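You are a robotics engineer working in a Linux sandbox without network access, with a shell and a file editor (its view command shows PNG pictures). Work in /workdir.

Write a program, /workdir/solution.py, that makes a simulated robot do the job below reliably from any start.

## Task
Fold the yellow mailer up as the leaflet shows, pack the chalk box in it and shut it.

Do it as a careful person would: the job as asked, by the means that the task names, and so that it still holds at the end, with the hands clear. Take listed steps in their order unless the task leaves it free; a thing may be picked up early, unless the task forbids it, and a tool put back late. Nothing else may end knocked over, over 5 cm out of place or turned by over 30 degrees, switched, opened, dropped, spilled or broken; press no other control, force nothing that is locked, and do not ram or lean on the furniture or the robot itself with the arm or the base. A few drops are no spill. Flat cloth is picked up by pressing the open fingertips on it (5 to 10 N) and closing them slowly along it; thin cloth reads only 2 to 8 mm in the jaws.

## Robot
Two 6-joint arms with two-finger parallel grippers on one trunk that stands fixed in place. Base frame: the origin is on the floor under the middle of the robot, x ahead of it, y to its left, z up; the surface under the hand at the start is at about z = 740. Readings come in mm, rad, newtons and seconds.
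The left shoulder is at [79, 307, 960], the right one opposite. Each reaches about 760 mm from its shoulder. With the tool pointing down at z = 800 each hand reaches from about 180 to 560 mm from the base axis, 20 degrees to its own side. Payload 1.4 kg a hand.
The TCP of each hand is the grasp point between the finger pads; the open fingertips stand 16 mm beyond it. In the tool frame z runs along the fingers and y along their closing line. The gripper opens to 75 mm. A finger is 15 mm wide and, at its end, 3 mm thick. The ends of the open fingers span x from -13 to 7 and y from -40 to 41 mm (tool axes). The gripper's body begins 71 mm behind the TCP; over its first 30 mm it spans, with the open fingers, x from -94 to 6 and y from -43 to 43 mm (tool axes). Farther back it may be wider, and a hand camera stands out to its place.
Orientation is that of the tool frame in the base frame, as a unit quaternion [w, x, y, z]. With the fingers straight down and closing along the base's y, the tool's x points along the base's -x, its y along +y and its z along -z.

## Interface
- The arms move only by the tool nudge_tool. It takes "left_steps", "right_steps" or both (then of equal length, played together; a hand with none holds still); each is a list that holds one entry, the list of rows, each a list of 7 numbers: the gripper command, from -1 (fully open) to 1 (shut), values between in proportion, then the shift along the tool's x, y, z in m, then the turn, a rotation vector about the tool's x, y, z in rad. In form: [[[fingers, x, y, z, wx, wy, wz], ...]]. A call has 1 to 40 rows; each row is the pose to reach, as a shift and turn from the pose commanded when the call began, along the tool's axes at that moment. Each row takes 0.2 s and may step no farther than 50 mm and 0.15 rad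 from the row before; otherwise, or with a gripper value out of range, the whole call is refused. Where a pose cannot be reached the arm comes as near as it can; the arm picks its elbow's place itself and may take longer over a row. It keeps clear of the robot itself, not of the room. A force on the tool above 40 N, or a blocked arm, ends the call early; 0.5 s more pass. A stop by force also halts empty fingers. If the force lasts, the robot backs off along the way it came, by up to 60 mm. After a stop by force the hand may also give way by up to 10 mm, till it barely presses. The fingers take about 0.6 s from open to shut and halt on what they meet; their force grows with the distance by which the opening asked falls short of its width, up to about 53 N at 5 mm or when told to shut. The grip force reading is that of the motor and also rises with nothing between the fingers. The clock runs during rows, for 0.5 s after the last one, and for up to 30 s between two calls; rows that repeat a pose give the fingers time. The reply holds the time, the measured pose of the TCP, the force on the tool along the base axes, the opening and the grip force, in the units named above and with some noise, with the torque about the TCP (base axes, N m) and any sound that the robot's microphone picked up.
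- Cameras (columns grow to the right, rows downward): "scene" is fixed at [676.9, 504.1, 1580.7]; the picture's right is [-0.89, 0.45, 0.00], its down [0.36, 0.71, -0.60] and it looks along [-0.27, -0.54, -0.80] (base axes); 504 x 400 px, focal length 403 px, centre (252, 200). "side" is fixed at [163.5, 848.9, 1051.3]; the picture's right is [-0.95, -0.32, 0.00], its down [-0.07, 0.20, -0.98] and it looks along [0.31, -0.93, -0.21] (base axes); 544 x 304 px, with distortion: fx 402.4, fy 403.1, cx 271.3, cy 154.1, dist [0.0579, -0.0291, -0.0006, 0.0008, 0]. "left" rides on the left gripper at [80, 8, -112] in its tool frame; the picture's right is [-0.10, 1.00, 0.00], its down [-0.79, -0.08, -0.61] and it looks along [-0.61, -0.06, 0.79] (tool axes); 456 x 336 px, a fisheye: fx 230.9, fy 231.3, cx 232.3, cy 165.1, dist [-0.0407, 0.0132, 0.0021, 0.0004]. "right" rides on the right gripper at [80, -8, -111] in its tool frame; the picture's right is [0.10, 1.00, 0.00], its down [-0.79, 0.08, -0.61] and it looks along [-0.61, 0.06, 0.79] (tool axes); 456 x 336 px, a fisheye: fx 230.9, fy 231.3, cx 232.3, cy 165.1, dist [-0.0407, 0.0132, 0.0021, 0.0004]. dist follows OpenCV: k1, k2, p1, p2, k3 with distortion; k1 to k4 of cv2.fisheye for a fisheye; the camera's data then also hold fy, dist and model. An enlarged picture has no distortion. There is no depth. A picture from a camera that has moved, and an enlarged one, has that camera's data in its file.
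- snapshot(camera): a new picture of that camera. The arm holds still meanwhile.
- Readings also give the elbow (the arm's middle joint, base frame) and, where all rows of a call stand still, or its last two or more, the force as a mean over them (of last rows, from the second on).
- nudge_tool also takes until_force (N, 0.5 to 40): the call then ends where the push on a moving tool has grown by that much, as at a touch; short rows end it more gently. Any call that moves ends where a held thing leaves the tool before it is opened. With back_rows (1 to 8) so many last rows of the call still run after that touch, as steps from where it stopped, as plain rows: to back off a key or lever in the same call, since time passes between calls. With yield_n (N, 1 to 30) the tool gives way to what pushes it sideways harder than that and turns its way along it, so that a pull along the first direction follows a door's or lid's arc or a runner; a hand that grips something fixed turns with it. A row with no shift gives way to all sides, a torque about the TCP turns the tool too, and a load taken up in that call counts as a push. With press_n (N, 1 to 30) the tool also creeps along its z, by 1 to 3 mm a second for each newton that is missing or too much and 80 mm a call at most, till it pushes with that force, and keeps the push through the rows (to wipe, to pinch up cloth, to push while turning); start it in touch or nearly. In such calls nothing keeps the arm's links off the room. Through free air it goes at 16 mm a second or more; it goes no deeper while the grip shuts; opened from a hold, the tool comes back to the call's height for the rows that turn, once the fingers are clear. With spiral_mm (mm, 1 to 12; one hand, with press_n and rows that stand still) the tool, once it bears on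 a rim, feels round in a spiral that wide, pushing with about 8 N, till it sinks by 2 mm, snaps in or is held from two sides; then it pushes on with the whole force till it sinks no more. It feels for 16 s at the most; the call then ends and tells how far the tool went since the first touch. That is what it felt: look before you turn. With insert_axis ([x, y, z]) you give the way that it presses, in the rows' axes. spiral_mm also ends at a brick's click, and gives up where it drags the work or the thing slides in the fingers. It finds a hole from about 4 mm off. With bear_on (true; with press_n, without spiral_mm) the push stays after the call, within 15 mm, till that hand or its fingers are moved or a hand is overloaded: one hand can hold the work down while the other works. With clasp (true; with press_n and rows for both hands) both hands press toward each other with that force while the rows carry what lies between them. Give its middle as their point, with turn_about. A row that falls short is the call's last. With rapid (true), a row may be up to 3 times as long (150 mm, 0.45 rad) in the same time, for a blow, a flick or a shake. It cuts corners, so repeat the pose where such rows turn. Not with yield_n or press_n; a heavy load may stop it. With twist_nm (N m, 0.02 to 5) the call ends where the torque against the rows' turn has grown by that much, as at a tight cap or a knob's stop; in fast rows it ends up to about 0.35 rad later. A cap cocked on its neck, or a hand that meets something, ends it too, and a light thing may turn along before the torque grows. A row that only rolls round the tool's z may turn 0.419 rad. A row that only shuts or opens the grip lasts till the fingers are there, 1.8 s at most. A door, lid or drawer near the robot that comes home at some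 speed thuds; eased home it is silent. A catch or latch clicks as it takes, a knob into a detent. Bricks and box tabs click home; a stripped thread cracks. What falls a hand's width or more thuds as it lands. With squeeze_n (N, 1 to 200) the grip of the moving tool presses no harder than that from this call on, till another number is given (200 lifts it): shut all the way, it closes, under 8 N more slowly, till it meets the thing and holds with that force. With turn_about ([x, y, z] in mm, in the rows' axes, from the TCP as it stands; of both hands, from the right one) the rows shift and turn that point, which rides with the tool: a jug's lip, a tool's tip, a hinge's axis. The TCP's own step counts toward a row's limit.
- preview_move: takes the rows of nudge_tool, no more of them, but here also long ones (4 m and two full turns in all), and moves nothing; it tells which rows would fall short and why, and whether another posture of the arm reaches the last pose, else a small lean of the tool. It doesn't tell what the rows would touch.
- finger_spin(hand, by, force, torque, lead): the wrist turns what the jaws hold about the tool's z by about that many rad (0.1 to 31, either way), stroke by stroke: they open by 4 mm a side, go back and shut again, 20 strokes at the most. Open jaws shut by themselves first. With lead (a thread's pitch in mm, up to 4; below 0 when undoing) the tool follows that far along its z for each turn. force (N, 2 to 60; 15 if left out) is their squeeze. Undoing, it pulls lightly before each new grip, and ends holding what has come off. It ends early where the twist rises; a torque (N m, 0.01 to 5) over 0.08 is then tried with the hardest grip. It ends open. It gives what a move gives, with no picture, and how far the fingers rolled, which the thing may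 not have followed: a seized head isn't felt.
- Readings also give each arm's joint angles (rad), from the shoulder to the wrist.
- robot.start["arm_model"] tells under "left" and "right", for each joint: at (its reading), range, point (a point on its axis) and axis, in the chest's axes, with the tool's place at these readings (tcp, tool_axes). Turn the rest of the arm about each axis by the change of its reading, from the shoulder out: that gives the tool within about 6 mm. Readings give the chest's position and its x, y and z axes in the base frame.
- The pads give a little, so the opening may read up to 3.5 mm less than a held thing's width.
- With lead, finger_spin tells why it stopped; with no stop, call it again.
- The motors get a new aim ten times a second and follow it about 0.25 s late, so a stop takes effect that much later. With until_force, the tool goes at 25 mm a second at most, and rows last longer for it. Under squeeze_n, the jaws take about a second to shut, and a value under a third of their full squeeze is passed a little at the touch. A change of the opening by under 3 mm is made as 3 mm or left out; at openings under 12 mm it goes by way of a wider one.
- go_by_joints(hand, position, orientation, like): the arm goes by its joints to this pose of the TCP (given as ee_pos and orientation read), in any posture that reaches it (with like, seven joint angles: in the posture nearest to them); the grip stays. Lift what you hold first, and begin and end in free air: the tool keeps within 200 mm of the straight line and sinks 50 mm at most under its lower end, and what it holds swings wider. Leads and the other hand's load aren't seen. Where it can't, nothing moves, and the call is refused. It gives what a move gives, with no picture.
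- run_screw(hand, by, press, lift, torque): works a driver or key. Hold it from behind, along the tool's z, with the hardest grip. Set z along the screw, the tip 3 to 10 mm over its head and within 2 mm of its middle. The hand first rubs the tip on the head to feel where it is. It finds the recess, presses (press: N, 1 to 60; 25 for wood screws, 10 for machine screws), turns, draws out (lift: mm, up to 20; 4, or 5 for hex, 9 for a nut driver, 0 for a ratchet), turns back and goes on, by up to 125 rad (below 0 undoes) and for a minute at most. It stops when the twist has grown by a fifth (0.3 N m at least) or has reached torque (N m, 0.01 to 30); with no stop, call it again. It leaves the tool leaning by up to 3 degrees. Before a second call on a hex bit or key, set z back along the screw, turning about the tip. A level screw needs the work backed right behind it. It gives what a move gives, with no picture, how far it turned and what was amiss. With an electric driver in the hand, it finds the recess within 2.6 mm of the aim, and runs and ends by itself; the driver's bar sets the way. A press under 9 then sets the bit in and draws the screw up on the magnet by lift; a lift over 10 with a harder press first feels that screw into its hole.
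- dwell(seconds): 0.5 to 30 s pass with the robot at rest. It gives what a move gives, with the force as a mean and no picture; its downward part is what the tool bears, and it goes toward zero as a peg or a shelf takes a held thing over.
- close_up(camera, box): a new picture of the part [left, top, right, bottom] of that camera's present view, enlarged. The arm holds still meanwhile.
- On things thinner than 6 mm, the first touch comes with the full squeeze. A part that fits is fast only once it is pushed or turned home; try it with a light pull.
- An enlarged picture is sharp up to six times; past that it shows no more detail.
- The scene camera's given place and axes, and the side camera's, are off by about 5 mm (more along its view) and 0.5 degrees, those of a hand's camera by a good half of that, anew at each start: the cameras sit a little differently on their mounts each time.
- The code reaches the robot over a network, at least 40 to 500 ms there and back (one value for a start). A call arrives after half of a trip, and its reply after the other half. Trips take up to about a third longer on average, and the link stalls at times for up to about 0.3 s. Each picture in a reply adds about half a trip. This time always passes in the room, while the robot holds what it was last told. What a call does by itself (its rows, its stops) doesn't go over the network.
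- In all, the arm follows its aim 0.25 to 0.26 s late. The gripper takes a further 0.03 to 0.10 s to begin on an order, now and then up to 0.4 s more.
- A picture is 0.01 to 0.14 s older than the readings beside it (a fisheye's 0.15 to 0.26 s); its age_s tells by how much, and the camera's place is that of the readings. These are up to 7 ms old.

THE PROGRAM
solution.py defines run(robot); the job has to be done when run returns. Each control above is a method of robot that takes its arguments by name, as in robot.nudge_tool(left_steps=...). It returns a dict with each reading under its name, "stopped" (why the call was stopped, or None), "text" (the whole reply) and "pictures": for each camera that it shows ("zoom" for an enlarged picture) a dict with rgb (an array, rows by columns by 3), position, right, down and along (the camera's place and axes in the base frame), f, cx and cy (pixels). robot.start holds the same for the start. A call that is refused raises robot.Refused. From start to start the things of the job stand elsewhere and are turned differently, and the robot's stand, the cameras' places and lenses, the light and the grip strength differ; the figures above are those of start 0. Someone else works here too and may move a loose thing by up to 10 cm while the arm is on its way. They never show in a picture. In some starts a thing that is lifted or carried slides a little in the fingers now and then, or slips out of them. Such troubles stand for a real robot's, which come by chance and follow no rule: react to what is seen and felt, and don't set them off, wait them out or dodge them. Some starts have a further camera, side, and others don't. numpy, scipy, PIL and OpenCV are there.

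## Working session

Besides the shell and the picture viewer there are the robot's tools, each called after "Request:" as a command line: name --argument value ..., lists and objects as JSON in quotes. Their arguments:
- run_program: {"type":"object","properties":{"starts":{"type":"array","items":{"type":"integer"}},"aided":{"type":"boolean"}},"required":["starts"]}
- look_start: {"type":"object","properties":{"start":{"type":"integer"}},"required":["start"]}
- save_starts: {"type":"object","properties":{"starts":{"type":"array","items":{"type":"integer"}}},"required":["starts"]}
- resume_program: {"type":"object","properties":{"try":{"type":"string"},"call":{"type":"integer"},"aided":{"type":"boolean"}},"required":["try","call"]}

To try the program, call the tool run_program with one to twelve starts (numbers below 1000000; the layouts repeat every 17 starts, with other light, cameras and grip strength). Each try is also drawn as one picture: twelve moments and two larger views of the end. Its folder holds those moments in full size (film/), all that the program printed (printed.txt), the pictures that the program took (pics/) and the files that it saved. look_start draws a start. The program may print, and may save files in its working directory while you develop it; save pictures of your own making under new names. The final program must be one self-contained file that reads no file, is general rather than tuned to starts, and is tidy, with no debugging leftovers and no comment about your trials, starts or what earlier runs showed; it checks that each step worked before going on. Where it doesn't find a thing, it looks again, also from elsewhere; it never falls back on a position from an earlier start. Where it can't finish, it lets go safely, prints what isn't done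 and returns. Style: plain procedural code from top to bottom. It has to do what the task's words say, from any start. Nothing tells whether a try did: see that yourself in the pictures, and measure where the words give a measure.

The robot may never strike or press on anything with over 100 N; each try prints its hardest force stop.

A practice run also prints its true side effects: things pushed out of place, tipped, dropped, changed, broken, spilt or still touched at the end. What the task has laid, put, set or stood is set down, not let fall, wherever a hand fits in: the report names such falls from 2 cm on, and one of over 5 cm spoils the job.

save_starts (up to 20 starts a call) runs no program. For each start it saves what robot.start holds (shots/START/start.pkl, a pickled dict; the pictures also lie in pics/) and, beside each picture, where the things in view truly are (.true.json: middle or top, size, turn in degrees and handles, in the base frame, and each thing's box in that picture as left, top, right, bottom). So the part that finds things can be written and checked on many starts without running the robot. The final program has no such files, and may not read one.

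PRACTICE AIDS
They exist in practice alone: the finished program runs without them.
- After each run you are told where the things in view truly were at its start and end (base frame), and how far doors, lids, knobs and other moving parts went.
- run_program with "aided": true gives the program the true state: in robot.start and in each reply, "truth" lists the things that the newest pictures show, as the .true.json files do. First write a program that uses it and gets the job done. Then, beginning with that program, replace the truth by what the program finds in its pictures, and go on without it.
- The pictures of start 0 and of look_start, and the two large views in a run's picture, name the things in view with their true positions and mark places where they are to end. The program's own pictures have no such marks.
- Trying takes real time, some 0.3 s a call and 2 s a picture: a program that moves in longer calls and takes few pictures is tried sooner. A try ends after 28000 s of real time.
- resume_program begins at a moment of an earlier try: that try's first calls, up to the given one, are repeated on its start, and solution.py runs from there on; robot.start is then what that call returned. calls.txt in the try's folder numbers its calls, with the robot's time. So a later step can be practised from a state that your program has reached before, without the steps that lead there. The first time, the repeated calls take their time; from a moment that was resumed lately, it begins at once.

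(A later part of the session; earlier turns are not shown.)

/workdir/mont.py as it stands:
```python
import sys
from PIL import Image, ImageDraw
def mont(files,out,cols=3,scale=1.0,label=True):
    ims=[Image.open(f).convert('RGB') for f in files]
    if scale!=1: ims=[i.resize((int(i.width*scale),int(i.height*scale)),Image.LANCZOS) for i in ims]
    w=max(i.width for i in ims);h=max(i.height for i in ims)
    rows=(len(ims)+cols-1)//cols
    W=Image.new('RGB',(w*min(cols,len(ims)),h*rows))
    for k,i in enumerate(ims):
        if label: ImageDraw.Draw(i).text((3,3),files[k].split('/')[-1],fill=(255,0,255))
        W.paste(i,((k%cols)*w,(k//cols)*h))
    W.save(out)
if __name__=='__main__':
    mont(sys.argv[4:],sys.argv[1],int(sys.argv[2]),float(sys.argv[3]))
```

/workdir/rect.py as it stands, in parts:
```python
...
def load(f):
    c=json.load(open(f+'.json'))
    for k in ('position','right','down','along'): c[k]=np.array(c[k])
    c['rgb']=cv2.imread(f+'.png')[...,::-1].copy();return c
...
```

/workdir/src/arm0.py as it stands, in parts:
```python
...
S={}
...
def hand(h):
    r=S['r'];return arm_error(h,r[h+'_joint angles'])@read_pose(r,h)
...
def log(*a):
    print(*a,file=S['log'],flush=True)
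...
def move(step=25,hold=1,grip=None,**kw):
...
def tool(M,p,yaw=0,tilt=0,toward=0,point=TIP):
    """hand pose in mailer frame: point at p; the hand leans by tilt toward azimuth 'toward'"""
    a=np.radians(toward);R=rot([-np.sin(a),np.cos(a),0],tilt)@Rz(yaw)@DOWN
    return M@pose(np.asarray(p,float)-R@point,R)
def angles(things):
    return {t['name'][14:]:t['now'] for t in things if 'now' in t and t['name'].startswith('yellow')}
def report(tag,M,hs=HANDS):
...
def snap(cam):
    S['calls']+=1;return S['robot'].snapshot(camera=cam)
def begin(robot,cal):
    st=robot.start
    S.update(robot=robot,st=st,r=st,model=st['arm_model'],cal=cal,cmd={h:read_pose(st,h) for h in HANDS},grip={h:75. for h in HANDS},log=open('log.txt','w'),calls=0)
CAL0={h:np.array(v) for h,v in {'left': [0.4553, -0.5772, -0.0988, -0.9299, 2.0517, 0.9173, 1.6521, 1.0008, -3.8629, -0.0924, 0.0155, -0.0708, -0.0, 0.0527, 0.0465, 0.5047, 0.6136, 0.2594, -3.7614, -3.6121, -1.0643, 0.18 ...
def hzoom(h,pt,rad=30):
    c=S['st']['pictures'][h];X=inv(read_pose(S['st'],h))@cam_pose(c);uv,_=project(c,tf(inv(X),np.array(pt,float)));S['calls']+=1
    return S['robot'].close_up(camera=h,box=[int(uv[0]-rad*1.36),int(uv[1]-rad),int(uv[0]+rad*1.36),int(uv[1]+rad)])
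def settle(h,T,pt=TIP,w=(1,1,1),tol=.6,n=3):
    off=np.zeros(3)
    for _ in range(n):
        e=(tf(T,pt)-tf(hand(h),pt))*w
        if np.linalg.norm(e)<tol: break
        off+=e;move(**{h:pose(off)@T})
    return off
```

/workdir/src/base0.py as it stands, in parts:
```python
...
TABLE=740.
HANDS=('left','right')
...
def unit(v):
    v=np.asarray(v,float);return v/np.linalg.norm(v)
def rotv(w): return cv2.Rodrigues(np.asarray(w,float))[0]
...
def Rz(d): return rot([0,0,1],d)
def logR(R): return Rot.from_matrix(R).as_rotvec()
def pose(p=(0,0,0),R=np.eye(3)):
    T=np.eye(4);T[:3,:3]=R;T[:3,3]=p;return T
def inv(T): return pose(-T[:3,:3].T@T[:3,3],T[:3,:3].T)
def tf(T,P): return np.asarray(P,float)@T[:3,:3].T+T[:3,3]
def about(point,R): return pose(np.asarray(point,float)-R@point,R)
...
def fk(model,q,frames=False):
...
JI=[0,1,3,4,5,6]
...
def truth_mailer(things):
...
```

```bash
cd /workdir && cat > src/e2.py <<'E'
def run(robot):
    begin(robot,CAL0);M=truth_mailer(robot.start['truth'])
    R=lambda p:tool(M,p,yaw=0,tilt=25,toward=-70)
    move(right=R([85,-20,60]),grip=dict(right=0))
    move(right=R([85,-20,5]));move(right=R([85,-20,-32]),step=10);report('hold',M)
    pt=np.array([0,-37.5,16])
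    L=lambda p:tool(M,p,yaw=-90,tilt=10,toward=180,point=pt)
    def rep(t):
        report(t,M,('left',));log('      finger',tf(inv(M)@hand('left'),pt))
    arc=lambda a,r:L([-56-r*np.cos(np.radians(a)),40,.8+r*np.sin(np.radians(a))])
    move(left=L([-109.5,40,120]),grip=dict(left=75))
    for pre in (16,24,32):
        M=truth_mailer(S['r']['truth'])
        move(left=L([-109.5,40,8]),step=20);o=pose(settle('left',L([-109.5,40,8]),pt,(1,1,0)))
        move(left=o@L([-109.5,40,-3]),step=5);rep('landed')
        move(left=o@L([-107+pre,40,-2]),step=4);rep('push');hzoom('left',pt)
        move(left=o@L([-107+pre,40,7]),step=2);rep('lift');hzoom('left',pt)
        move(left=o@L([-106+pre,40,16]),step=2);rep('lift')
        if angles(S['r']['truth']).get('front wall',0)>3: break
    else: return
    a0=24
    for a1 in (60,90,110,130,150):
        move(left=[arc(a,40) for a in np.arange(a0+6,a1+1,6)]+[arc(a1,40)],step=5);rep('arc %d'%a1)
        move(left=[arc(a,40) for a in np.arange(a1-10,max(a1-80,10),-10)],step=8);rep('back')
        S['r']=S['robot'].dwell(seconds=3.);rep('3s')
        a0=max(a1-80,10)
    S['r']=S['robot'].dwell(seconds=15.);rep('15s')
    snap('left')
E
cat src/base0.py src/model0.py src/arm0.py src/e2.py > solution.py
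```

```text
(no output)
```

Request:
run_program --starts '[0]' --aided true

```text
start 0: the program crashed; ended at 15 s after 10 calls; force stops 0; side effects: present back is still touched; picture: runs/010_start0/film.png
truly, at the start (base frame, mm): yellow mailer middle [360.0, -37.0, 741.0], turned -73.0 degrees; chalk box middle [449.0, -312.0, 752.0], turned -96.0 degrees; yellow mailer inside top [363.0, -36.0, 742.0], turned -73.0 degrees; yellow mailer right front ear middle [318.0, -173.0, 741.0], turned to -0.0 degrees (shut 90.0, open 0.0); bed knob middle [284.0, 565.0, 753.0], turned 90.0 degrees; yellow mailer right inner wall middle [413.0, -207.0, 741.0], turned to 0.0 degrees (shut 90.0, open 0.0); yellow mailer right wall top middle [404.0, -180.0, 741.0], turned to 0.0 degrees (shut 90.0, open 0.0); yellow mailer right outer wall middle [396.0, -153.0, 741.0], turned to 0.0 degrees (shut 90.0, open 0.0); bed knob middle [324.0, 615.0, 753.0], turned 90.0 degrees; yellow mailer front wall middle [282.0, -61.0, 741.0], turned to 0.0 degrees (shut 90.0, open 0.0); tennis ball middle [537.0, 387.0, 773.0], turned 82.0 degrees; yellow mailer right back ear middle [471.0, -125.0, 741.0], turned to 0.0 degrees (shut 90.0, open 0.0); crown board middle [474.0, 575.0, 744.0], turned -89.0 degrees; shelf divider middle [314.0, 690.0, 767.0], turned -85.0 degrees; yellow mailer back wall middle [438.0, -12.0, 741.0], turned to -0.0 degrees (shut 90.0, open 0.0); yellow mailer left inner wall middle [307.0, 133.0, 741.0], turned to 0.0 degrees (shut 90.0, open 0.0)
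truly, at the end (base frame, mm): yellow mailer middle [360.0, -37.0, 741.0], turned -73.0 degrees; chalk box middle [449.0, -312.0, 752.0], turned -96.0 degrees; yellow mailer inside top [363.0, -36.0, 742.0], turned -73.0 degrees; yellow mailer back wall middle [438.0, -12.0, 741.0], turned to -0.0 degrees (shut 90.0, open 0.0); yellow mailer lid middle [515.0, 12.0, 741.0], turned to 0.0 degrees (shut 90.0, open 0.0); yellow mailer right back ear middle [471.0, -125.0, 741.0], turned to 0.1 degrees (shut 90.0, open 0.0); yellow mailer right lid wing middle [549.0, -90.0, 741.0], turned to 0.1 degrees (shut 90.0, open 0.0); yellow mailer right outer wall middle [396.0, -153.0, 741.0], turned to 0.0 degrees (shut 90.0, open 0.0); yellow mailer right wall top middle [404.0, -180.0, 741.0], turned to -0.0 degrees (shut 90.0, open 0.0); yellow mailer left back ear middle [401.0, 100.0, 741.0], turned to 0.0 degrees (shut 90.0, open 0.0); yellow mailer left front ear middle [248.0, 52.0, 741.0], turned to -0.0 degrees (shut 90.0, open 0.0); yellow mailer tuck flap middle [589.0, 35.0, 741.0], turned to -0.0 degrees (shut 90.0, open 0.0); yellow mailer left lid wing middle [486.0, 114.0, 741.0], turned to 0.0 degrees (shut 90.0, open 0.0); yellow mailer left outer wall middle [323.0, 80.0, 741.0], turned to -0.0 degrees (shut 90.0, open 0.0); yellow mailer left wall top middle [315.0, 107.0, 741.0], turned to -0.0 degrees (shut 90.0, open 0.0); yellow mailer right inner wall middle [413.0, -207.0, 741.0], turned to -0.0 degrees (shut 90.0, open 0.0)
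truly, parts that move: yellow mailer right front ear turns from 90 (shut) to 0 (open) degrees: -0 at the start, -0 to -0 on the way, -0 at the end; yellow mailer right inner wall turns from 90 (shut) to 0 (open) degrees: 0 at the start, 0 to 0 on the way, -0 at the end; yellow mailer right wall top turns from 90 (shut) to 0 (open) degrees: 0 at the start, 0 to 0 on the way, -0 at the end; yellow mailer right outer wall turns from 90 (shut) to 0 (open) degrees: 0 at the start, 0 to 0 on the way, 0 at the end; yellow mailer front wall turns from 90 (shut) to 0 (open) degrees: 0 at the start, 0 to 0 on the way, -0 at the end; yellow mailer right back ear turns from 90 (shut) to 0 (open) degrees: 0 at the start, 0 to 0.1 on the way, 0.1 at the end; yellow mailer back wall turns from 90 (shut) to 0 (open) degrees: -0 at the start, -0 to -0 on the way, -0 at the end; yellow mailer left inner wall turns from 90 (shut) to 0 (open) degrees: 0 at the start, 0 to 0 on the way, 0 at the end
Traceback (most recent call last):
  File "solution.py", line 227, in run
    move(left=o@L([-109.5,40,-3]),step=5);rep('landed')
    ~~~~^^^^^^^^^^^^^^^^^^^^^^^^^^^^^^^^^
  File "solution.py", line 166, in move
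    r=S['r']=S['robot'].nudge_tool(**args,**kw);S['calls']+=1
             ~~~~~~~~~~~~~~~~~~~~~^^^^^^^^^^^^^
Refused: row 1 steps farther than a row can; nothing moved
```

```bash
cd /workdir; d=$(ls -d runs/* | tail -1); cat $d/log.txt | cut -c1-150;python3 mont.py pics/m1.png 4 .7 $(ls $d/pics/*.png | grep -v /000)
```

```text
UNREACH right 266.57006136979464 [0.4 2.1 0.  0.  1.5 1.1 0.1]
3 hold | L tip[ 70.1 440.6 195.8] lag[0. 0. 0.] F[-0.4 -0.2 -0.1] | R tip[ 87.5 -20.8  -0.3] lag[ -3.1   0.7 -31.7] F[-4.3 -2.2  8. ] |  | M[ 0.2 -0.3
NOTE [('left hand out of reach, approached as far as the arm can', 'row 16 (row 16: the arm would meet the other arm; short by 23.0 mm and 0.07 rad)')
NOTE [('left hand out of reach, approached as far as the arm can', 'row 1 (row 1: the arm would meet the other arm; short by 17.0 mm and 0.017 rad)')]
NOTE [('left hand out of reach, approached as far as the arm can', 'row 1 (row 1: the arm would meet the other arm; short by 22.0 mm and 0.035 rad)')]
NOTE [('left hand out of reach, approached as far as the arm can', 'row 1 (row 1: the arm would meet the other arm; short by 23.0 mm and 0.017 rad)')]
UNREACH left 51.76489301571776 [ 1.2  1.5  0.   0.2  1.5  1.7 -0. ]
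NOTE [('left hand out of reach, approached as far as the arm can', 'row 1 (row 1: the arm would meet the other arm; short by 24.0 mm and 0.017 rad)')]
UNREACH left 50.65026777475087 [ 1.2  1.5  0.   0.2  1.4  1.7 -0. ]
NOTE [('left hand out of reach, approached as far as the arm can', 'row 1 (row 1: the arm would meet the other arm; short by 5.0 mm and 0.0 rad)')]Traceback (most recent call last):
  File "/workdir/mont.py", line 14, in <module>
    mont(sys.argv[4:],sys.argv[1],int(sys.argv[2]),float(sys.argv[3]))
    ~~~~^^^^^^^^^^^^^^^^^^^^^^^^^^^^^^^^^^^^^^^^^^^^^^^^^^^^^^^^^^^^^^
  File "/workdir/mont.py", line 6, in mont
    w=max(i.width for i in ims);h=max(i.height for i in ims)
ValueError: max() iterable argument is empty
```

```bash
cd /workdir && cat >> src/base0.py <<'E'
def swing(axis,a,b):
    a=a-axis*(a@axis);b=b-axis*(b@axis)
    return np.arctan2(axis@np.cross(a,b),a@b)
def ik(model,T,q0=None):
    if 'home' not in model:
        T0,ax,pt=fk(model,model['at'],True);model['home']=(inv(T0),ax,pt,pt[5]+ax[5]*((pt[4]-pt[5])@ax[5]))
    I0,ax,pt,W0=model['home'];n=ax[1];G=T@I0
    t1=swing(ax[0],np.cross(n,[0,0,1]),tf(G,W0)-pt[0])
    G=about(pt[0],rotv(-t1*ax[0]))@G;z=G[:3,:3]@ax[5]
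    level=np.cross(n,ax[4]);level*=np.sign(level@ax[5])
    t5=swing(ax[4],ax[5],n*(z@n)+level*np.sqrt(max(0,1-(z@n)**2)))
    pitch=swing(n,level,z)
    t6=logR((rotv(n*pitch)@rotv(ax[4]*t5)).T@G[:3,:3])@ax[5]
    flat=lambda v:v-n*(v@n)
    reach=flat(tf(G,W0)-rotv(n*pitch)@(W0-pt[3])-pt[1]);a=flat(pt[2]-pt[1]);b=flat(pt[3]-pt[2])
    c=(reach@reach-a@a-b@b)/(2*np.linalg.norm(a)*np.linalg.norm(b));bend=swing(n,a,b)
    t3=np.sign(bend)*np.arccos(np.clip(c,-1,1))-bend
    t2=swing(n,a+rotv(n*t3)@b,reach)
    q=np.array(model['at'],float);q[JI]+=[t1,t2,t3,pitch-t2-t3,t5,t6];q[6]=(q[6]+np.pi)%(2*np.pi)-np.pi
    rg=np.array(model['range'])[JI];spare=np.minimum(q[JI]-rg[:,0],rg[:,1]-q[JI]).min()
    return q,(-1-abs(c) if abs(c)>1 else spare)
E
sed -i 's/if e>1: log(.UNREACH./if e<0: log("UNREACH"/' src/arm0.py
cat > src/coll.py <<'E'
from scipy.spatial import cKDTree
def _box(x,y,z,s=5.):
    g=[np.linspace(a,b,max(2,int((b-a)/s)+1)) for a,b in (x,y,z)];P=np.stack(np.meshgrid(*g),-1).reshape(-1,3)
    return P[np.any([np.isclose(P[:,i],v) for i,r in enumerate((x,y,z)) for v in r],0)]
def _cyl(a,b,r,s=6.):
    a=np.array(a,float);b=np.array(b,float);d=unit(b-a);e=unit(np.cross(d,[.3,.5,.8]));f=np.cross(d,e);t=np.linspace(0,6.28,int(6.28*r/s)+2)
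    ring=np.outer(np.cos(t),e)+np.outer(np.sin(t),f)
    return np.vstack([p+r*ring for p in np.linspace(a,b,int(np.linalg.norm(b-a)/s)+2)]+[p+k*r*ring for p in (a,b) for k in (.3,.65)])
def finger_pts(op,s=2.):
    out=[]
    for z in np.arange(16,-59,-s):
        x0=np.interp(-z,[-16,0,20,33,42,50],[-6,-20,-38,-55,-72,-97]);th=np.interp(-z,[-16,0,12,20,40,50],[2.5,4.5,6.5,10,18,22])
        for x in np.linspace(x0,5.5,int((5.5-x0)/(s*1.5))+2):
            for sg in (1,-1): out+=[(x,sg*op/2,z),(x,sg*(op/2+th),z)]
    return np.array(out)
def gripper_pts(h,op,s=2.):
    y=8 if h=='left' else -8;w=max(43,op/2+24)
    return np.vstack([finger_pts(op,s),_box((-100,6),(-w,w),(-72,-58)),_box((-92,-2),(-42,42),(-84,-72)),_cyl((-44,0,-84),(-44,0,-195),29),_box((-95,-72),(-15,15),(-108,-84)),_box((-16,75),(y-6,y+6),(-127,-118)),_cyl((87,y-13,-120),(87,y+13,-120),15)])
def arm_pts(model,h,T,op,s=2.):
    q,sp=ik(model,T);_,ax,pt=fk(model,q,True);W=tf(T,[-44,0,-166.4]);o=unit(pt[4]-W)
    return np.vstack([tf(T,gripper_pts(h,op,s)),_cyl(W+o*20,W+o*80,31),_cyl(pt[3]-ax[3]*35,pt[3]+ax[3]*35,32),_cyl(pt[3],W+o*50,25),_cyl(pt[2],pt[3],34,9)]),q,sp
def clearance(model,TL,opL,TR,opR):
    A,ql,sl=arm_pts(model['left'],'left',TL,opL,4);B,qr,sr=arm_pts(model['right'],'right',TR,opR,4)
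    d,i=cKDTree(A).query(B);k=d.argmin()
    return d[k],tf(inv(TL),A[i[k]]),tf(inv(TR),B[k]),sl,sr,min(A[:,2].min(),B[:,2].min())-TABLE
E
cat > t1.py <<'E'
for f in ('base0','model0','arm0','coll'): exec(open(f'src/{f}.py').read())
st=pickle.load(open('shots/0/start.pkl','rb'));model=st['arm_model'];rng=np.random.default_rng(0)
for h in HANDS:
    e=[]
    for _ in range(50):
        q=np.array([0,.7,0,1.4,.5,1.57,0])+rng.uniform(-.7,.7,7)*[1,1,0,1,1,1,2.5];e.append(np.abs(ik(model[h],fk(model[h],q))[0]-q).max())
    print(h,'%.4f'%max(e))
M=pose([360,-37,740],Rz(17));pt=np.array([0,-37.5,16])
for v in (40,60):
  L=tool(M,[-109,v,0],yaw=-90,tilt=10,toward=180,point=pt);L2=tool(M,[-21,v,23],yaw=-90,tilt=10,toward=180,point=pt)
  for p,yaw,tilt,tw in (([85,-20,0],0,25,-70),([15,-70,0],0,25,-90),([85,-20,0],90,25,-70),([85,0,0],90,35,-60),([130,0,0],120,30,-60),([40,-50,0],90,35,-90)):
    R=tool(M,p,yaw=yaw,tilt=tilt,toward=tw);print(v,p,yaw,tilt,[np.round(x,1).tolist() for x in clearance(model,L,75,R,0)],'%.0f'%clearance(model,L2,75,R,0)[0])
E
python3 t1.py
```

```text
left 0.0002
right 0.0002
40 [85, -20, 0] 0 25 [27.2, [-121.7, 19.7, -197.0], [203.3, 12.5, -206.0], 0.8, 0.2, -1.9] 2
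40 [15, -70, 0] 0 25 [33.8, [-100.0, 61.5, -58.0], [6.0, 43.0, -58.0], 0.8, 0.9, -1.1] 10
40 [85, -20, 0] 90 25 [45.8, [-61.2, 54.4, -248.5], [-76.1, 174.9, -247.1], 0.8, 0.5, -2.5] 0
40 [85, 0, 0] 90 35 [13.8, [-121.7, 19.7, -197.0], [-26.1, 237.5, -168.1], 0.8, 0.1, -3.4] 0
40 [130, 0, 0] 120 30 [3.1, [-121.9, 18.6, -186.2], [-140.8, 230.8, -145.4], 0.8, -2.1, -2.8] 0
40 [40, -50, 0] 90 35 [21.4, [-100.0, 61.5, -58.0], [-44.5, 43.0, -65.0], 0.8, 0.6, -3.2] 0
60 [85, -20, 0] 0 25 [41.9, [-121.5, 20.6, -197.0], [204.1, 20.6, -209.4], 0.9, 0.2, -1.9] 17
60 [15, -70, 0] 0 25 [40.4, [-100.0, 61.5, -58.0], [6.0, 43.0, -58.0], 0.9, 0.9, -1.1] 28
60 [85, -20, 0] 90 25 [63.2, [-63.3, 54.1, -242.9], [-76.9, 166.5, -245.0], 0.9, 0.5, -2.5] 0
60 [85, 0, 0] 90 35 [24.7, [-120.2, 26.2, -195.8], [-36.7, 231.1, -169.0], 0.9, 0.1, -3.4] 1
60 [130, 0, 0] 120 30 [9.1, [-121.5, 20.6, -197.0], [-154.7, 220.3, -154.6], 0.9, -2.1, -2.8] 1
60 [40, -50, 0] 90 35 [22.2, [-100.0, 61.5, -58.0], [-59.6, 43.0, -58.0], 0.9, 0.6, -3.2] 0
```

```bash
cd /workdir
sed -i 's/tilt=25,toward=-70/tilt=30,toward=-90/; s/\[85,-20,/[15,-60,/g; s/,40,/,55,/g' src/e2.py; grep -n "55" src/e2.py | cut -c1-80 | head -3; cat src/base0.py src/model0.py src/arm0.py src/e2.py > solution.py
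```

```text
10:    arc=lambda a,r:L([-56-r*np.cos(np.radians(a)),55,.8+r*np.sin(np.radians(a
11:    move(left=L([-109.5,55,120]),grip=dict(left=75))
14:        move(left=L([-109.5,55,8]),step=20);o=pose(settle('left',L([-109.5,55
```

Request:
run_program --starts '[0]' --aided true

```text
start 0: the program ran to its end; ended at 43 s after 30 calls; force stops 0; side effects: present is still touched; picture: runs/011_start0/film.png
truly, at the start (base frame, mm): yellow mailer middle [360.0, -37.0, 741.0], turned -73.0 degrees; chalk box middle [449.0, -312.0, 752.0], turned -96.0 degrees; yellow mailer inside top [363.0, -36.0, 742.0], turned -73.0 degrees; yellow mailer right front ear middle [318.0, -173.0, 741.0], turned to -0.0 degrees (shut 90.0, open 0.0); bed knob middle [284.0, 565.0, 753.0], turned 90.0 degrees; yellow mailer right inner wall middle [413.0, -207.0, 741.0], turned to 0.0 degrees (shut 90.0, open 0.0); yellow mailer right wall top middle [404.0, -180.0, 741.0], turned to 0.0 degrees (shut 90.0, open 0.0); yellow mailer right outer wall middle [396.0, -153.0, 741.0], turned to 0.0 degrees (shut 90.0, open 0.0); bed knob middle [324.0, 615.0, 753.0], turned 90.0 degrees; yellow mailer front wall middle [282.0, -61.0, 741.0], turned to 0.0 degrees (shut 90.0, open 0.0); tennis ball middle [537.0, 387.0, 773.0], turned 82.0 degrees; yellow mailer right back ear middle [471.0, -125.0, 741.0], turned to 0.0 degrees (shut 90.0, open 0.0); crown board middle [474.0, 575.0, 744.0], turned -89.0 degrees; shelf divider middle [314.0, 690.0, 767.0], turned -85.0 degrees; yellow mailer back wall middle [438.0, -12.0, 741.0], turned to -0.0 degrees (shut 90.0, open 0.0); yellow mailer left inner wall middle [307.0, 133.0, 741.0], turned to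 0.0 degrees (shut 90.0, open 0.0)
truly, at the end (base frame, mm): yellow mailer middle [376.0, -24.0, 741.0], turned -82.0 degrees; chalk box middle [449.0, -312.0, 752.0], turned -96.0 degrees; yellow mailer inside top [380.0, -24.0, 742.0], turned -82.0 degrees; yellow mailer right outer wall middle [392.0, -145.0, 741.0], turned to 0.0 degrees (shut 90.0, open 0.0); yellow mailer front wall middle [295.0, -35.0, 741.0], turned to 0.3 degrees (shut 90.0, open 0.0); yellow mailer left front ear middle [281.0, 82.0, 741.0], turned to 0.0 degrees (shut 90.0, open 0.0); yellow mailer right back ear middle [471.0, -131.0, 741.0], turned to 0.0 degrees (shut 90.0, open 0.0); yellow mailer right wall top middle [396.0, -173.0, 741.0], turned to -0.0 degrees (shut 90.0, open 0.0); yellow mailer back wall middle [458.0, -13.0, 741.0], turned to 0.0 degrees (shut 90.0, open 0.0); yellow mailer left outer wall middle [360.0, 97.0, 741.0], turned to 0.2 degrees (shut 90.0, open 0.0); yellow mailer right front ear middle [312.0, -152.0, 741.0], turned to 0.0 degrees (shut 90.0, open 0.0); yellow mailer right inner wall middle [399.0, -201.0, 741.0], turned to -0.0 degrees (shut 90.0, open 0.0); yellow mailer left wall top middle [357.0, 125.0, 741.0], turned to -0.0 degrees (shut 90.0, open 0.0); yellow mailer left inner wall middle [353.0, 152.0, 741.0], turned to -0.0 degrees (shut 90.0, open 0.0); yellow mailer right lid wing middle [554.0, -108.0, 741.0], turned to 0.0 degrees (shut 90.0, open 0.0); yellow mailer left back ear middle [441.0, 103.0, 741.0], turned to 0.0 degrees (shut 90.0, open 0.0)
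truly, parts that move: yellow mailer right front ear turns from 90 (shut) to 0 (open) degrees: -0 at the start, -0 to -0 on the way, 0 at the end; yellow mailer right inner wall turns from 90 (shut) to 0 (open) degrees: 0 at the start, 0 to 0 on the way, -0 at the end; yellow mailer right wall top turns from 90 (shut) to 0 (open) degrees: 0 at the start, 0 to 0 on the way, -0 at the end; yellow mailer right outer wall turns from 90 (shut) to 0 (open) degrees: 0 at the start, 0 to 0 on the way, 0 at the end; yellow mailer front wall turns from 90 (shut) to 0 (open) degrees: 0 at the start, 0 to 1.2 on the way, 0.3 at the end; yellow mailer right back ear turns from 90 (shut) to 0 (open) degrees: 0 at the start, 0 to 0 on the way, 0 at the end; yellow mailer back wall turns from 90 (shut) to 0 (open) degrees: -0 at the start, -0 to -0 on the way, 0 at the end; yellow mailer left inner wall turns from 90 (shut) to 0 (open) degrees: 0 at the start, 0 to 0 on the way, -0 at the end
```

```bash
cd /workdir; d=$(ls -d runs/* | tail -1); cat $d/log.txt | cut -c1-150;python3 mont.py pics/m1.png 4 .7 $(ls $d/pics/*.png | grep -v /000)
```

```text
3 hold | L tip[ 70.1 440.6 195.8] lag[0. 0. 0.] F[ 0.3 -0.8  1.1] | R tip[ 15.7 -59.6  -1.3] lag[ -1.3   0.2 -30.5] F[-4.6 -4.1 13.9] |  | M[ 0.2 -0.3
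6 landed | L tip[-73.1  54.1   7.2] lag[ 0.2  0.9 -3.7] F[ 0.9 -0.3  1.6] |  | M[0.5 0.4 1. ] y-73.0 t0
      finger [-110.    54.1    0.7]
7 push | L tip[-64.9  56.4   5.8] lag[10.4  1.7 -1.7] F[-2.8  1.5  1.3] |  | M[2.7 0.7 1. ] y-74.0 t0
      finger [-102.    56.6    0.4]
9 lift | L tip[-57.8  55.3   9.9] lag[3.5 0.8 3.5] F[-0.7 -1.2 -0.4] |  | M[3.  1.7 1. ] y-74.0 t0
      finger [-94.8  55.3   3.8]
11 lift | L tip[-56.5  56.6  19.2] lag[ 3.7 -0.5  3.3] F[ 0.4 -0.2 -0.5] |  | M[3.  1.7 1. ] y-74.0 t0
      finger [-93.5  56.6  13. ]
16 landed | L tip[-72.   51.9   7.1] lag[-0.1  1.4 -3.6] F[-0.7 -0.5  1.9] |  | M[-0.2  0.7  1. ] y-74.0 t0
      finger [-108.9   51.8    0.7]
17 push | L tip[-60.9  56.3   5.2] lag[15.5  1.4 -1.2] F[-3.7  2.2  1.7] |  | M[5.4 2.3 1. ] y-77.0 t0
      finger [-98.1  56.5   0.4]
19 lift | L tip[-59.3  57.2   6.9] lag[14.1  0.2  6.1] F[-2.2 -0.2 -1.8] | fw=1 | M[6.6 3.  1. ] y-78.0 t0
      finger [-96.5  57.4   2.1]
21 lift | L tip[-47.6  54.1  18.3] lag[3.4 0.2 4.1] F[ 1.  -0.7 -1. ] | fw=1 | M[6.6 3.  1. ] y-78.0 t0
      finger [-84.6  54.1  12.2]
25 landed | L tip[-72.3  52.6   7.1] lag[-0.1  0.4 -3.6] F[0.2 0.9 2.7] | fw=1 | M[0.2 0.1 1. ] y-78.0 t0
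      finger [-109.3   52.5    0.6]
26 push | L tip[-58.7  59.1   4.2] lag[21.  -1.5 -0.5] F[-4.5  1.7  2.5] |  | M[5.7 2.  1. ] y-81.0 t0
      finger [-96.   59.4   0.3]
28 lift | L tip[-55.9  60.3   6.5] lag[18.6 -3.2  6.3] F[-1.4 -5.1 -2.4] |  | M[7.9 2.5 1. ] y-82.0 t0
      finger [-93.2  60.6   2.4]
30 lift | L tip[-40.3  54.4  17.7] lag[ 3.6 -0.6  4.6] F[-0.1  0.5 -1. ] |  | M[9.1 3.3 1. ] y-82.0 t0
      finger [-77.3  54.5  11.8]
```

```bash
cd /workdir
cat > src/e2.py <<'E'
def run(robot):
    begin(robot,CAL0);M=truth_mailer(robot.start['truth'])
    R=lambda p:tool(M,p,yaw=0,tilt=30,toward=-90)
    move(right=R([-40,-60,60]),grip=dict(right=0))
    move(right=R([-40,-60,5]));move(right=R([-40,-60,-28]),step=10);report('hold',M,())
    pt=np.array([0,20,16])
    L=lambda p:tool(M,p,yaw=0,tilt=15,toward=90,point=pt)
    def rep(t):
        report(t+' f%s'%tf(inv(M)@hand('left'),pt),M,())
    arc=lambda a,r:L([-76,93.3+r*np.cos(np.radians(a)),.8+r*np.sin(np.radians(a))])
    move(left=L([-76,146,100]),grip=dict(left=40));snap('left')
    for pre in (10,16):
        M=truth_mailer(S['r']['truth'])
        move(left=L([-76,146,8]),step=20);o=pose(settle('left',L([-76,146,8]),pt,(1,1,0)))
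        move(left=o@L([-76,146,-3]),step=5);rep('landed')
        move(left=o@L([-76,144-pre,-2]),step=4);rep('push')
        move(left=o@L([-76,143-pre,16]),step=4);rep('lift')
        if angles(S['r']['truth']).get('left front ear',0)>3: break
    else: return
    a0=24
    for a1 in (50,75,100,125,150):
        move(left=[arc(a,40) for a in np.arange(a0+8,a1+1,8)]+[arc(a1,40)],step=8);rep('arc %d'%a1)
        a0=max(a1-70,10)
        move(left=[arc(a,40) for a in np.arange(a1-12,a0-1,-12)],step=12);rep('back')
        S['r']=S['robot'].dwell(seconds=3.);rep('3s')
    S['r']=S['robot'].dwell(seconds=10.);rep('10s')
    snap('left')
E
cat src/base0.py src/model0.py src/arm0.py src/e2.py > solution.py
```

```text
(no output)
```

Request:
run_program --starts '[0]' --aided true

```text
start 0: the program ran to its end; ended at 27 s after 17 calls; force stops 0; side effects: present is still touched; picture: runs/012_start0/film.png
truly, at the start (base frame, mm): yellow mailer middle [360.0, -37.0, 741.0], turned -73.0 degrees; chalk box middle [449.0, -312.0, 752.0], turned -96.0 degrees; yellow mailer inside top [363.0, -36.0, 742.0], turned -73.0 degrees; yellow mailer right front ear middle [318.0, -173.0, 741.0], turned to -0.0 degrees (shut 90.0, open 0.0); bed knob middle [284.0, 565.0, 753.0], turned 90.0 degrees; yellow mailer right inner wall middle [413.0, -207.0, 741.0], turned to 0.0 degrees (shut 90.0, open 0.0); yellow mailer right wall top middle [404.0, -180.0, 741.0], turned to 0.0 degrees (shut 90.0, open 0.0); yellow mailer right outer wall middle [396.0, -153.0, 741.0], turned to 0.0 degrees (shut 90.0, open 0.0); bed knob middle [324.0, 615.0, 753.0], turned 90.0 degrees; yellow mailer front wall middle [282.0, -61.0, 741.0], turned to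 0.0 degrees (shut 90.0, open 0.0); tennis ball middle [537.0, 387.0, 773.0], turned 82.0 degrees; yellow mailer right back ear middle [471.0, -125.0, 741.0], turned to 0.0 degrees (shut 90.0, open 0.0); crown board middle [474.0, 575.0, 744.0], turned -89.0 degrees; shelf divider middle [314.0, 690.0, 767.0], turned -85.0 degrees; yellow mailer back wall middle [438.0, -12.0, 741.0], turned to -0.0 degrees (shut 90.0, open 0.0); yellow mailer left inner wall middle [307.0, 133.0, 741.0], turned to 0.0 degrees (shut 90.0, open 0.0)
truly, at the end (base frame, mm): yellow mailer middle [360.0, -34.0, 741.0], turned -73.0 degrees; chalk box middle [449.0, -312.0, 752.0], turned -96.0 degrees; yellow mailer inside top [364.0, -33.0, 742.0], turned -73.0 degrees; yellow mailer left front ear middle [248.0, 55.0, 741.0], turned to 0.6 degrees (shut 90.0, open 0.0); yellow mailer right front ear middle [318.0, -171.0, 741.0], turned to 0.0 degrees (shut 90.0, open 0.0); yellow mailer right outer wall middle [396.0, -151.0, 741.0], turned to 0.0 degrees (shut 90.0, open 0.0); yellow mailer left outer wall middle [324.0, 82.0, 741.0], turned to 0.1 degrees (shut 90.0, open 0.0); yellow mailer front wall middle [282.0, -58.0, 741.0], turned to 0.0 degrees (shut 90.0, open 0.0); yellow mailer left wall top middle [316.0, 109.0, 741.0], turned to -0.0 degrees (shut 90.0, open 0.0); yellow mailer right wall top middle [404.0, -178.0, 741.0], turned to -0.0 degrees (shut 90.0, open 0.0); yellow mailer left inner wall middle [307.0, 136.0, 741.0], turned to -0.0 degrees (shut 90.0, open 0.0); yellow mailer right inner wall middle [412.0, -205.0, 741.0], turned to -0.0 degrees (shut 90.0, open 0.0); yellow mailer right back ear middle [471.0, -123.0, 741.0], turned to 0.0 degrees (shut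 90.0, open 0.0); yellow mailer back wall middle [438.0, -10.0, 741.0], turned to 0.0 degrees (shut 90.0, open 0.0); yellow mailer left back ear middle [402.0, 102.0, 741.0], turned to 0.1 degrees (shut 90.0, open 0.0); yellow mailer right lid wing middle [549.0, -88.0, 741.0], turned to 0.0 degrees (shut 90.0, open 0.0)
truly, parts that move: yellow mailer right front ear turns from 90 (shut) to 0 (open) degrees: -0 at the start, -0 to -0 on the way, 0 at the end; yellow mailer right inner wall turns from 90 (shut) to 0 (open) degrees: 0 at the start, 0 to 0 on the way, -0 at the end; yellow mailer right wall top turns from 90 (shut) to 0 (open) degrees: 0 at the start, 0 to 0 on the way, -0 at the end; yellow mailer right outer wall turns from 90 (shut) to 0 (open) degrees: 0 at the start, 0 to 0 on the way, 0 at the end; yellow mailer front wall turns from 90 (shut) to 0 (open) degrees: 0 at the start, 0 to 0.2 on the way, 0 at the end; yellow mailer right back ear turns from 90 (shut) to 0 (open) degrees: 0 at the start, 0 to 0 on the way, 0 at the end; yellow mailer back wall turns from 90 (shut) to 0 (open) degrees: -0 at the start, -0 to -0 on the way, 0 at the end; yellow mailer left inner wall turns from 90 (shut) to 0 (open) degrees: 0 at the start, 0 to 0 on the way, -0 at the end
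```

```bash
cd /workdir; d=$(ls -d runs/* | tail -1); cat $d/log.txt | cut -c1-150
```

```text
3 hold |  | M[0.8 1.6 1. ] y-73.0 t0
8 landed f[-75.5 145.7   0.9] |  | M[0.3 0.1 1. ] y-73.0 t0
9 push f[-76.8 144.8   0.9] |  | M[0.3 0.1 1. ] y-73.0 t0
10 lift f[-76.1 135.8  13.6] |  | M[0.3 0.1 1. ] y-73.0 t0
15 landed f[-75.1 143.4   1. ] |  | M[0.4 0.6 1. ] y-73.0 t0
16 push f[-77.1 142.1   0.9] |  | M[0.4 0.6 1. ] y-73.0 t0
17 lift f[-75.6 129.   13.8] | lfe=1 | M[0.4 0.6 1. ] y-73.0 t0
```

```bash
cd /workdir && python3 - <<'E'
s=open('src/e2.py').read()
s=s.replace('tilt=15','tilt=6').replace('pt=np.array([0,20,16])','pt=np.array([0,37.5,16])').replace('grip=dict(left=40)','grip=dict(left=75)').replace("R([-40,-60,","R([-40,-75,")
s=s.replace("move(left=o@L([-76,144-pre,-2]),step=4);rep('push')","move(left=o@L([-76,144-pre,-1]),step=3);rep('push');hzoom('left',pt)")
s=s.replace("move(left=o@L([-76,143-pre,16]),step=4);rep('lift')","for z in (4,8,16): move(left=o@L([-76,144-pre-z/8,z]),step=1);rep('lift')").replace("(10,16)","(12,18)")
open('src/e2.py','w').write(s)
E
cat src/base0.py src/model0.py src/arm0.py src/e2.py > solution.py
```

```text
(no output)
```

Request:
run_program --starts '[0]' --aided true

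```text
start 0: the program ran to its end; ended at 89 s after 40 calls; force stops 0; side effects: present is still touched; picture: runs/013_start0/film.png
truly, at the start (base frame, mm): yellow mailer middle [360.0, -37.0, 741.0], turned -73.0 degrees; chalk box middle [449.0, -312.0, 752.0], turned -96.0 degrees; yellow mailer inside top [363.0, -36.0, 742.0], turned -73.0 degrees; yellow mailer right front ear middle [318.0, -173.0, 741.0], turned to -0.0 degrees (shut 90.0, open 0.0); bed knob middle [284.0, 565.0, 753.0], turned 90.0 degrees; yellow mailer right inner wall middle [413.0, -207.0, 741.0], turned to 0.0 degrees (shut 90.0, open 0.0); yellow mailer right wall top middle [404.0, -180.0, 741.0], turned to 0.0 degrees (shut 90.0, open 0.0); yellow mailer right outer wall middle [396.0, -153.0, 741.0], turned to 0.0 degrees (shut 90.0, open 0.0); bed knob middle [324.0, 615.0, 753.0], turned 90.0 degrees; yellow mailer front wall middle [282.0, -61.0, 741.0], turned to 0.0 degrees (shut 90.0, open 0.0); tennis ball middle [537.0, 387.0, 773.0], turned 82.0 degrees; yellow mailer right back ear middle [471.0, -125.0, 741.0], turned to 0.0 degrees (shut 90.0, open 0.0); crown board middle [474.0, 575.0, 744.0], turned -89.0 degrees; shelf divider middle [314.0, 690.0, 767.0], turned -85.0 degrees; yellow mailer back wall middle [438.0, -12.0, 741.0], turned to -0.0 degrees (shut 90.0, open 0.0); yellow mailer left inner wall middle [307.0, 133.0, 741.0], turned to 0.0 degrees (shut 90.0, open 0.0)
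truly, at the end (base frame, mm): yellow mailer middle [358.0, -32.0, 741.0], turned -72.0 degrees; chalk box middle [449.0, -312.0, 752.0], turned -96.0 degrees; yellow mailer inside top [362.0, -31.0, 742.0], turned -72.0 degrees; yellow mailer right front ear middle [318.0, -169.0, 741.0], turned to 0.0 degrees (shut 90.0, open 0.0); yellow mailer right outer wall middle [395.0, -148.0, 741.0], turned to 0.0 degrees (shut 90.0, open 0.0); yellow mailer right wall top middle [404.0, -175.0, 741.0], turned to -0.0 degrees (shut 90.0, open 0.0); yellow mailer front wall middle [280.0, -57.0, 741.0], turned to 0.0 degrees (shut 90.0, open 0.0); yellow mailer left front ear middle [246.0, 56.0, 742.0], turned to 2.2 degrees (shut 90.0, open 0.0); yellow mailer right inner wall middle [413.0, -202.0, 741.0], turned to -0.0 degrees (shut 90.0, open 0.0); yellow mailer left outer wall middle [321.0, 84.0, 741.0], turned to -0.0 degrees (shut 90.0, open 0.0); yellow mailer right back ear middle [471.0, -120.0, 741.0], turned to 0.0 degrees (shut 90.0, open 0.0); yellow mailer left wall top middle [312.0, 111.0, 741.0], turned to -0.0 degrees (shut 90.0, open 0.0); yellow mailer back wall middle [436.0, -7.0, 741.0], turned to -0.0 degrees (shut 90.0, open 0.0); yellow mailer left inner wall middle [304.0, 138.0, 741.0], turned to -0.0 degrees (shut 90.0, open 0.0); yellow mailer left back ear middle [399.0, 105.0, 741.0], turned to -0.0 degrees (shut 90.0, open 0.0); yellow mailer right lid wing middle [548.0, -83.0, 741.0], turned to 0.0 degrees (shut 90.0, open 0.0)
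truly, parts that move: yellow mailer right front ear turns from 90 (shut) to 0 (open) degrees: -0 at the start, -0 to -0 on the way, 0 at the end; yellow mailer right inner wall turns from 90 (shut) to 0 (open) degrees: 0 at the start, 0 to 0 on the way, -0 at the end; yellow mailer right wall top turns from 90 (shut) to 0 (open) degrees: 0 at the start, 0 to 0 on the way, -0 at the end; yellow mailer right outer wall turns from 90 (shut) to 0 (open) degrees: 0 at the start, 0 to 0 on the way, 0 at the end; yellow mailer front wall turns from 90 (shut) to 0 (open) degrees: 0 at the start, 0 to 0 on the way, 0 at the end; yellow mailer right back ear turns from 90 (shut) to 0 (open) degrees: 0 at the start, 0 to 0 on the way, 0 at the end; yellow mailer back wall turns from 90 (shut) to 0 (open) degrees: -0 at the start, -0 to -0 on the way, -0 at the end; yellow mailer left inner wall turns from 90 (shut) to 0 (open) degrees: 0 at the start, 0 to 0 on the way, -0 at the end
```

```bash
cd /workdir; d=$(ls -d runs/* | tail -1); cat $d/log.txt | cut -c1-150
```

```text
3 hold |  | M[0.5 0.6 1. ] y-73.0 t0
10 landed f[-75.2 144.6   0.5] |  | M[0.6 0.7 1. ] y-73.0 t0
11 push f[-76.2 143.3   0.7] |  | M[0.6 0.7 1. ] y-73.0 t0
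13 lift f[-77.2 142.9   0.9] |  | M[-0.4  1.   1. ] y-73.0 t0
14 lift f[-77.1 142.9   4. ] | lfe=4 | M[-0.4  1.   1. ] y-73.0 t0
15 lift f[-76.2 137.4  12. ] |  | M[-0.4  1.   1. ] y-73.0 t0
18 landed f[-74.7 144.5   0.5] |  | M[-0.3  0.1  1. ] y-73.0 t0
19 push f[-76.1 142.5   0.6] |  | M[-0.3  0.1  1. ] y-73.0 t0
21 lift f[-77.8 142.5   1.4] | lfe=1 | M[0. 1. 1.] y-72.0 t0
22 lift f[-78.2 142.    3.9] | lfe=4 | M[-0.9  1.3  1. ] y-72.0 t0
23 lift f[-78.7 141.1  11.6] | lfe=12 | M[-0.9  1.3  1. ] y-72.0 t0
24 arc 50 f[-74.9 122.3  28.9] | lfe=2 | M[-0.9  1.3  1. ] y-72.0 t0
25 back f[-75.1 131.   11.5] | lfe=2 | M[-0.9  1.3  1. ] y-72.0 t0
25 3s f[-75.1 131.1  11.5] | lfe=2 | M[-0.9  1.3  1. ] y-72.0 t0
26 arc 75 f[-75.  105.1  39.1] | lfe=2 | M[-0.9  1.3  1. ] y-72.0 t0
27 back f[-75.6 131.   12. ] | lfe=2 | M[-0.9  1.3  1. ] y-72.0 t0
27 3s f[-75.7 131.1  12. ] | lfe=2 | M[-0.9  1.3  1. ] y-72.0 t0
28 arc 100 f[-75.4  87.4  41.4] | lfe=2 | M[-0.6  2.3  1. ] y-72.0 t0
29 back f[-75.1 124.4  25.3] | lfe=2 | M[-0.6  2.3  1. ] y-72.0 t0
29 3s f[-75.2 124.5  25.3] | lfe=2 | M[-0.6  2.3  1. ] y-72.0 t0
30 arc 125 f[-75.5  71.3  34.2] | lfe=2 | M[-0.6  2.3  1. ] y-72.0 t0
31 back f[-76.5 110.5  35.2] | lfe=2 | M[-0.6  2.3  1. ] y-72.0 t0
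31 3s f[-76.5 110.6  35.2] | lfe=2 | M[-0.6  2.3  1. ] y-72.0 t0
32 arc 150 f[-75.4  60.   22.4] | lfe=2 | M[-0.6  2.3  1. ] y-72.0 t0
33 back f[-76.   93.6  39. ] | lfe=2 | M[-0.6  2.3  1. ] y-72.0 t0
33 3s f[-75.9  93.7  39. ] | lfe=2 | M[-0.3  3.2  1. ] y-72.0 t0
33 10s f[-75.9  93.8  39.1] | lfe=2 | M[-0.3  3.2  1. ] y-72.0 t0
```

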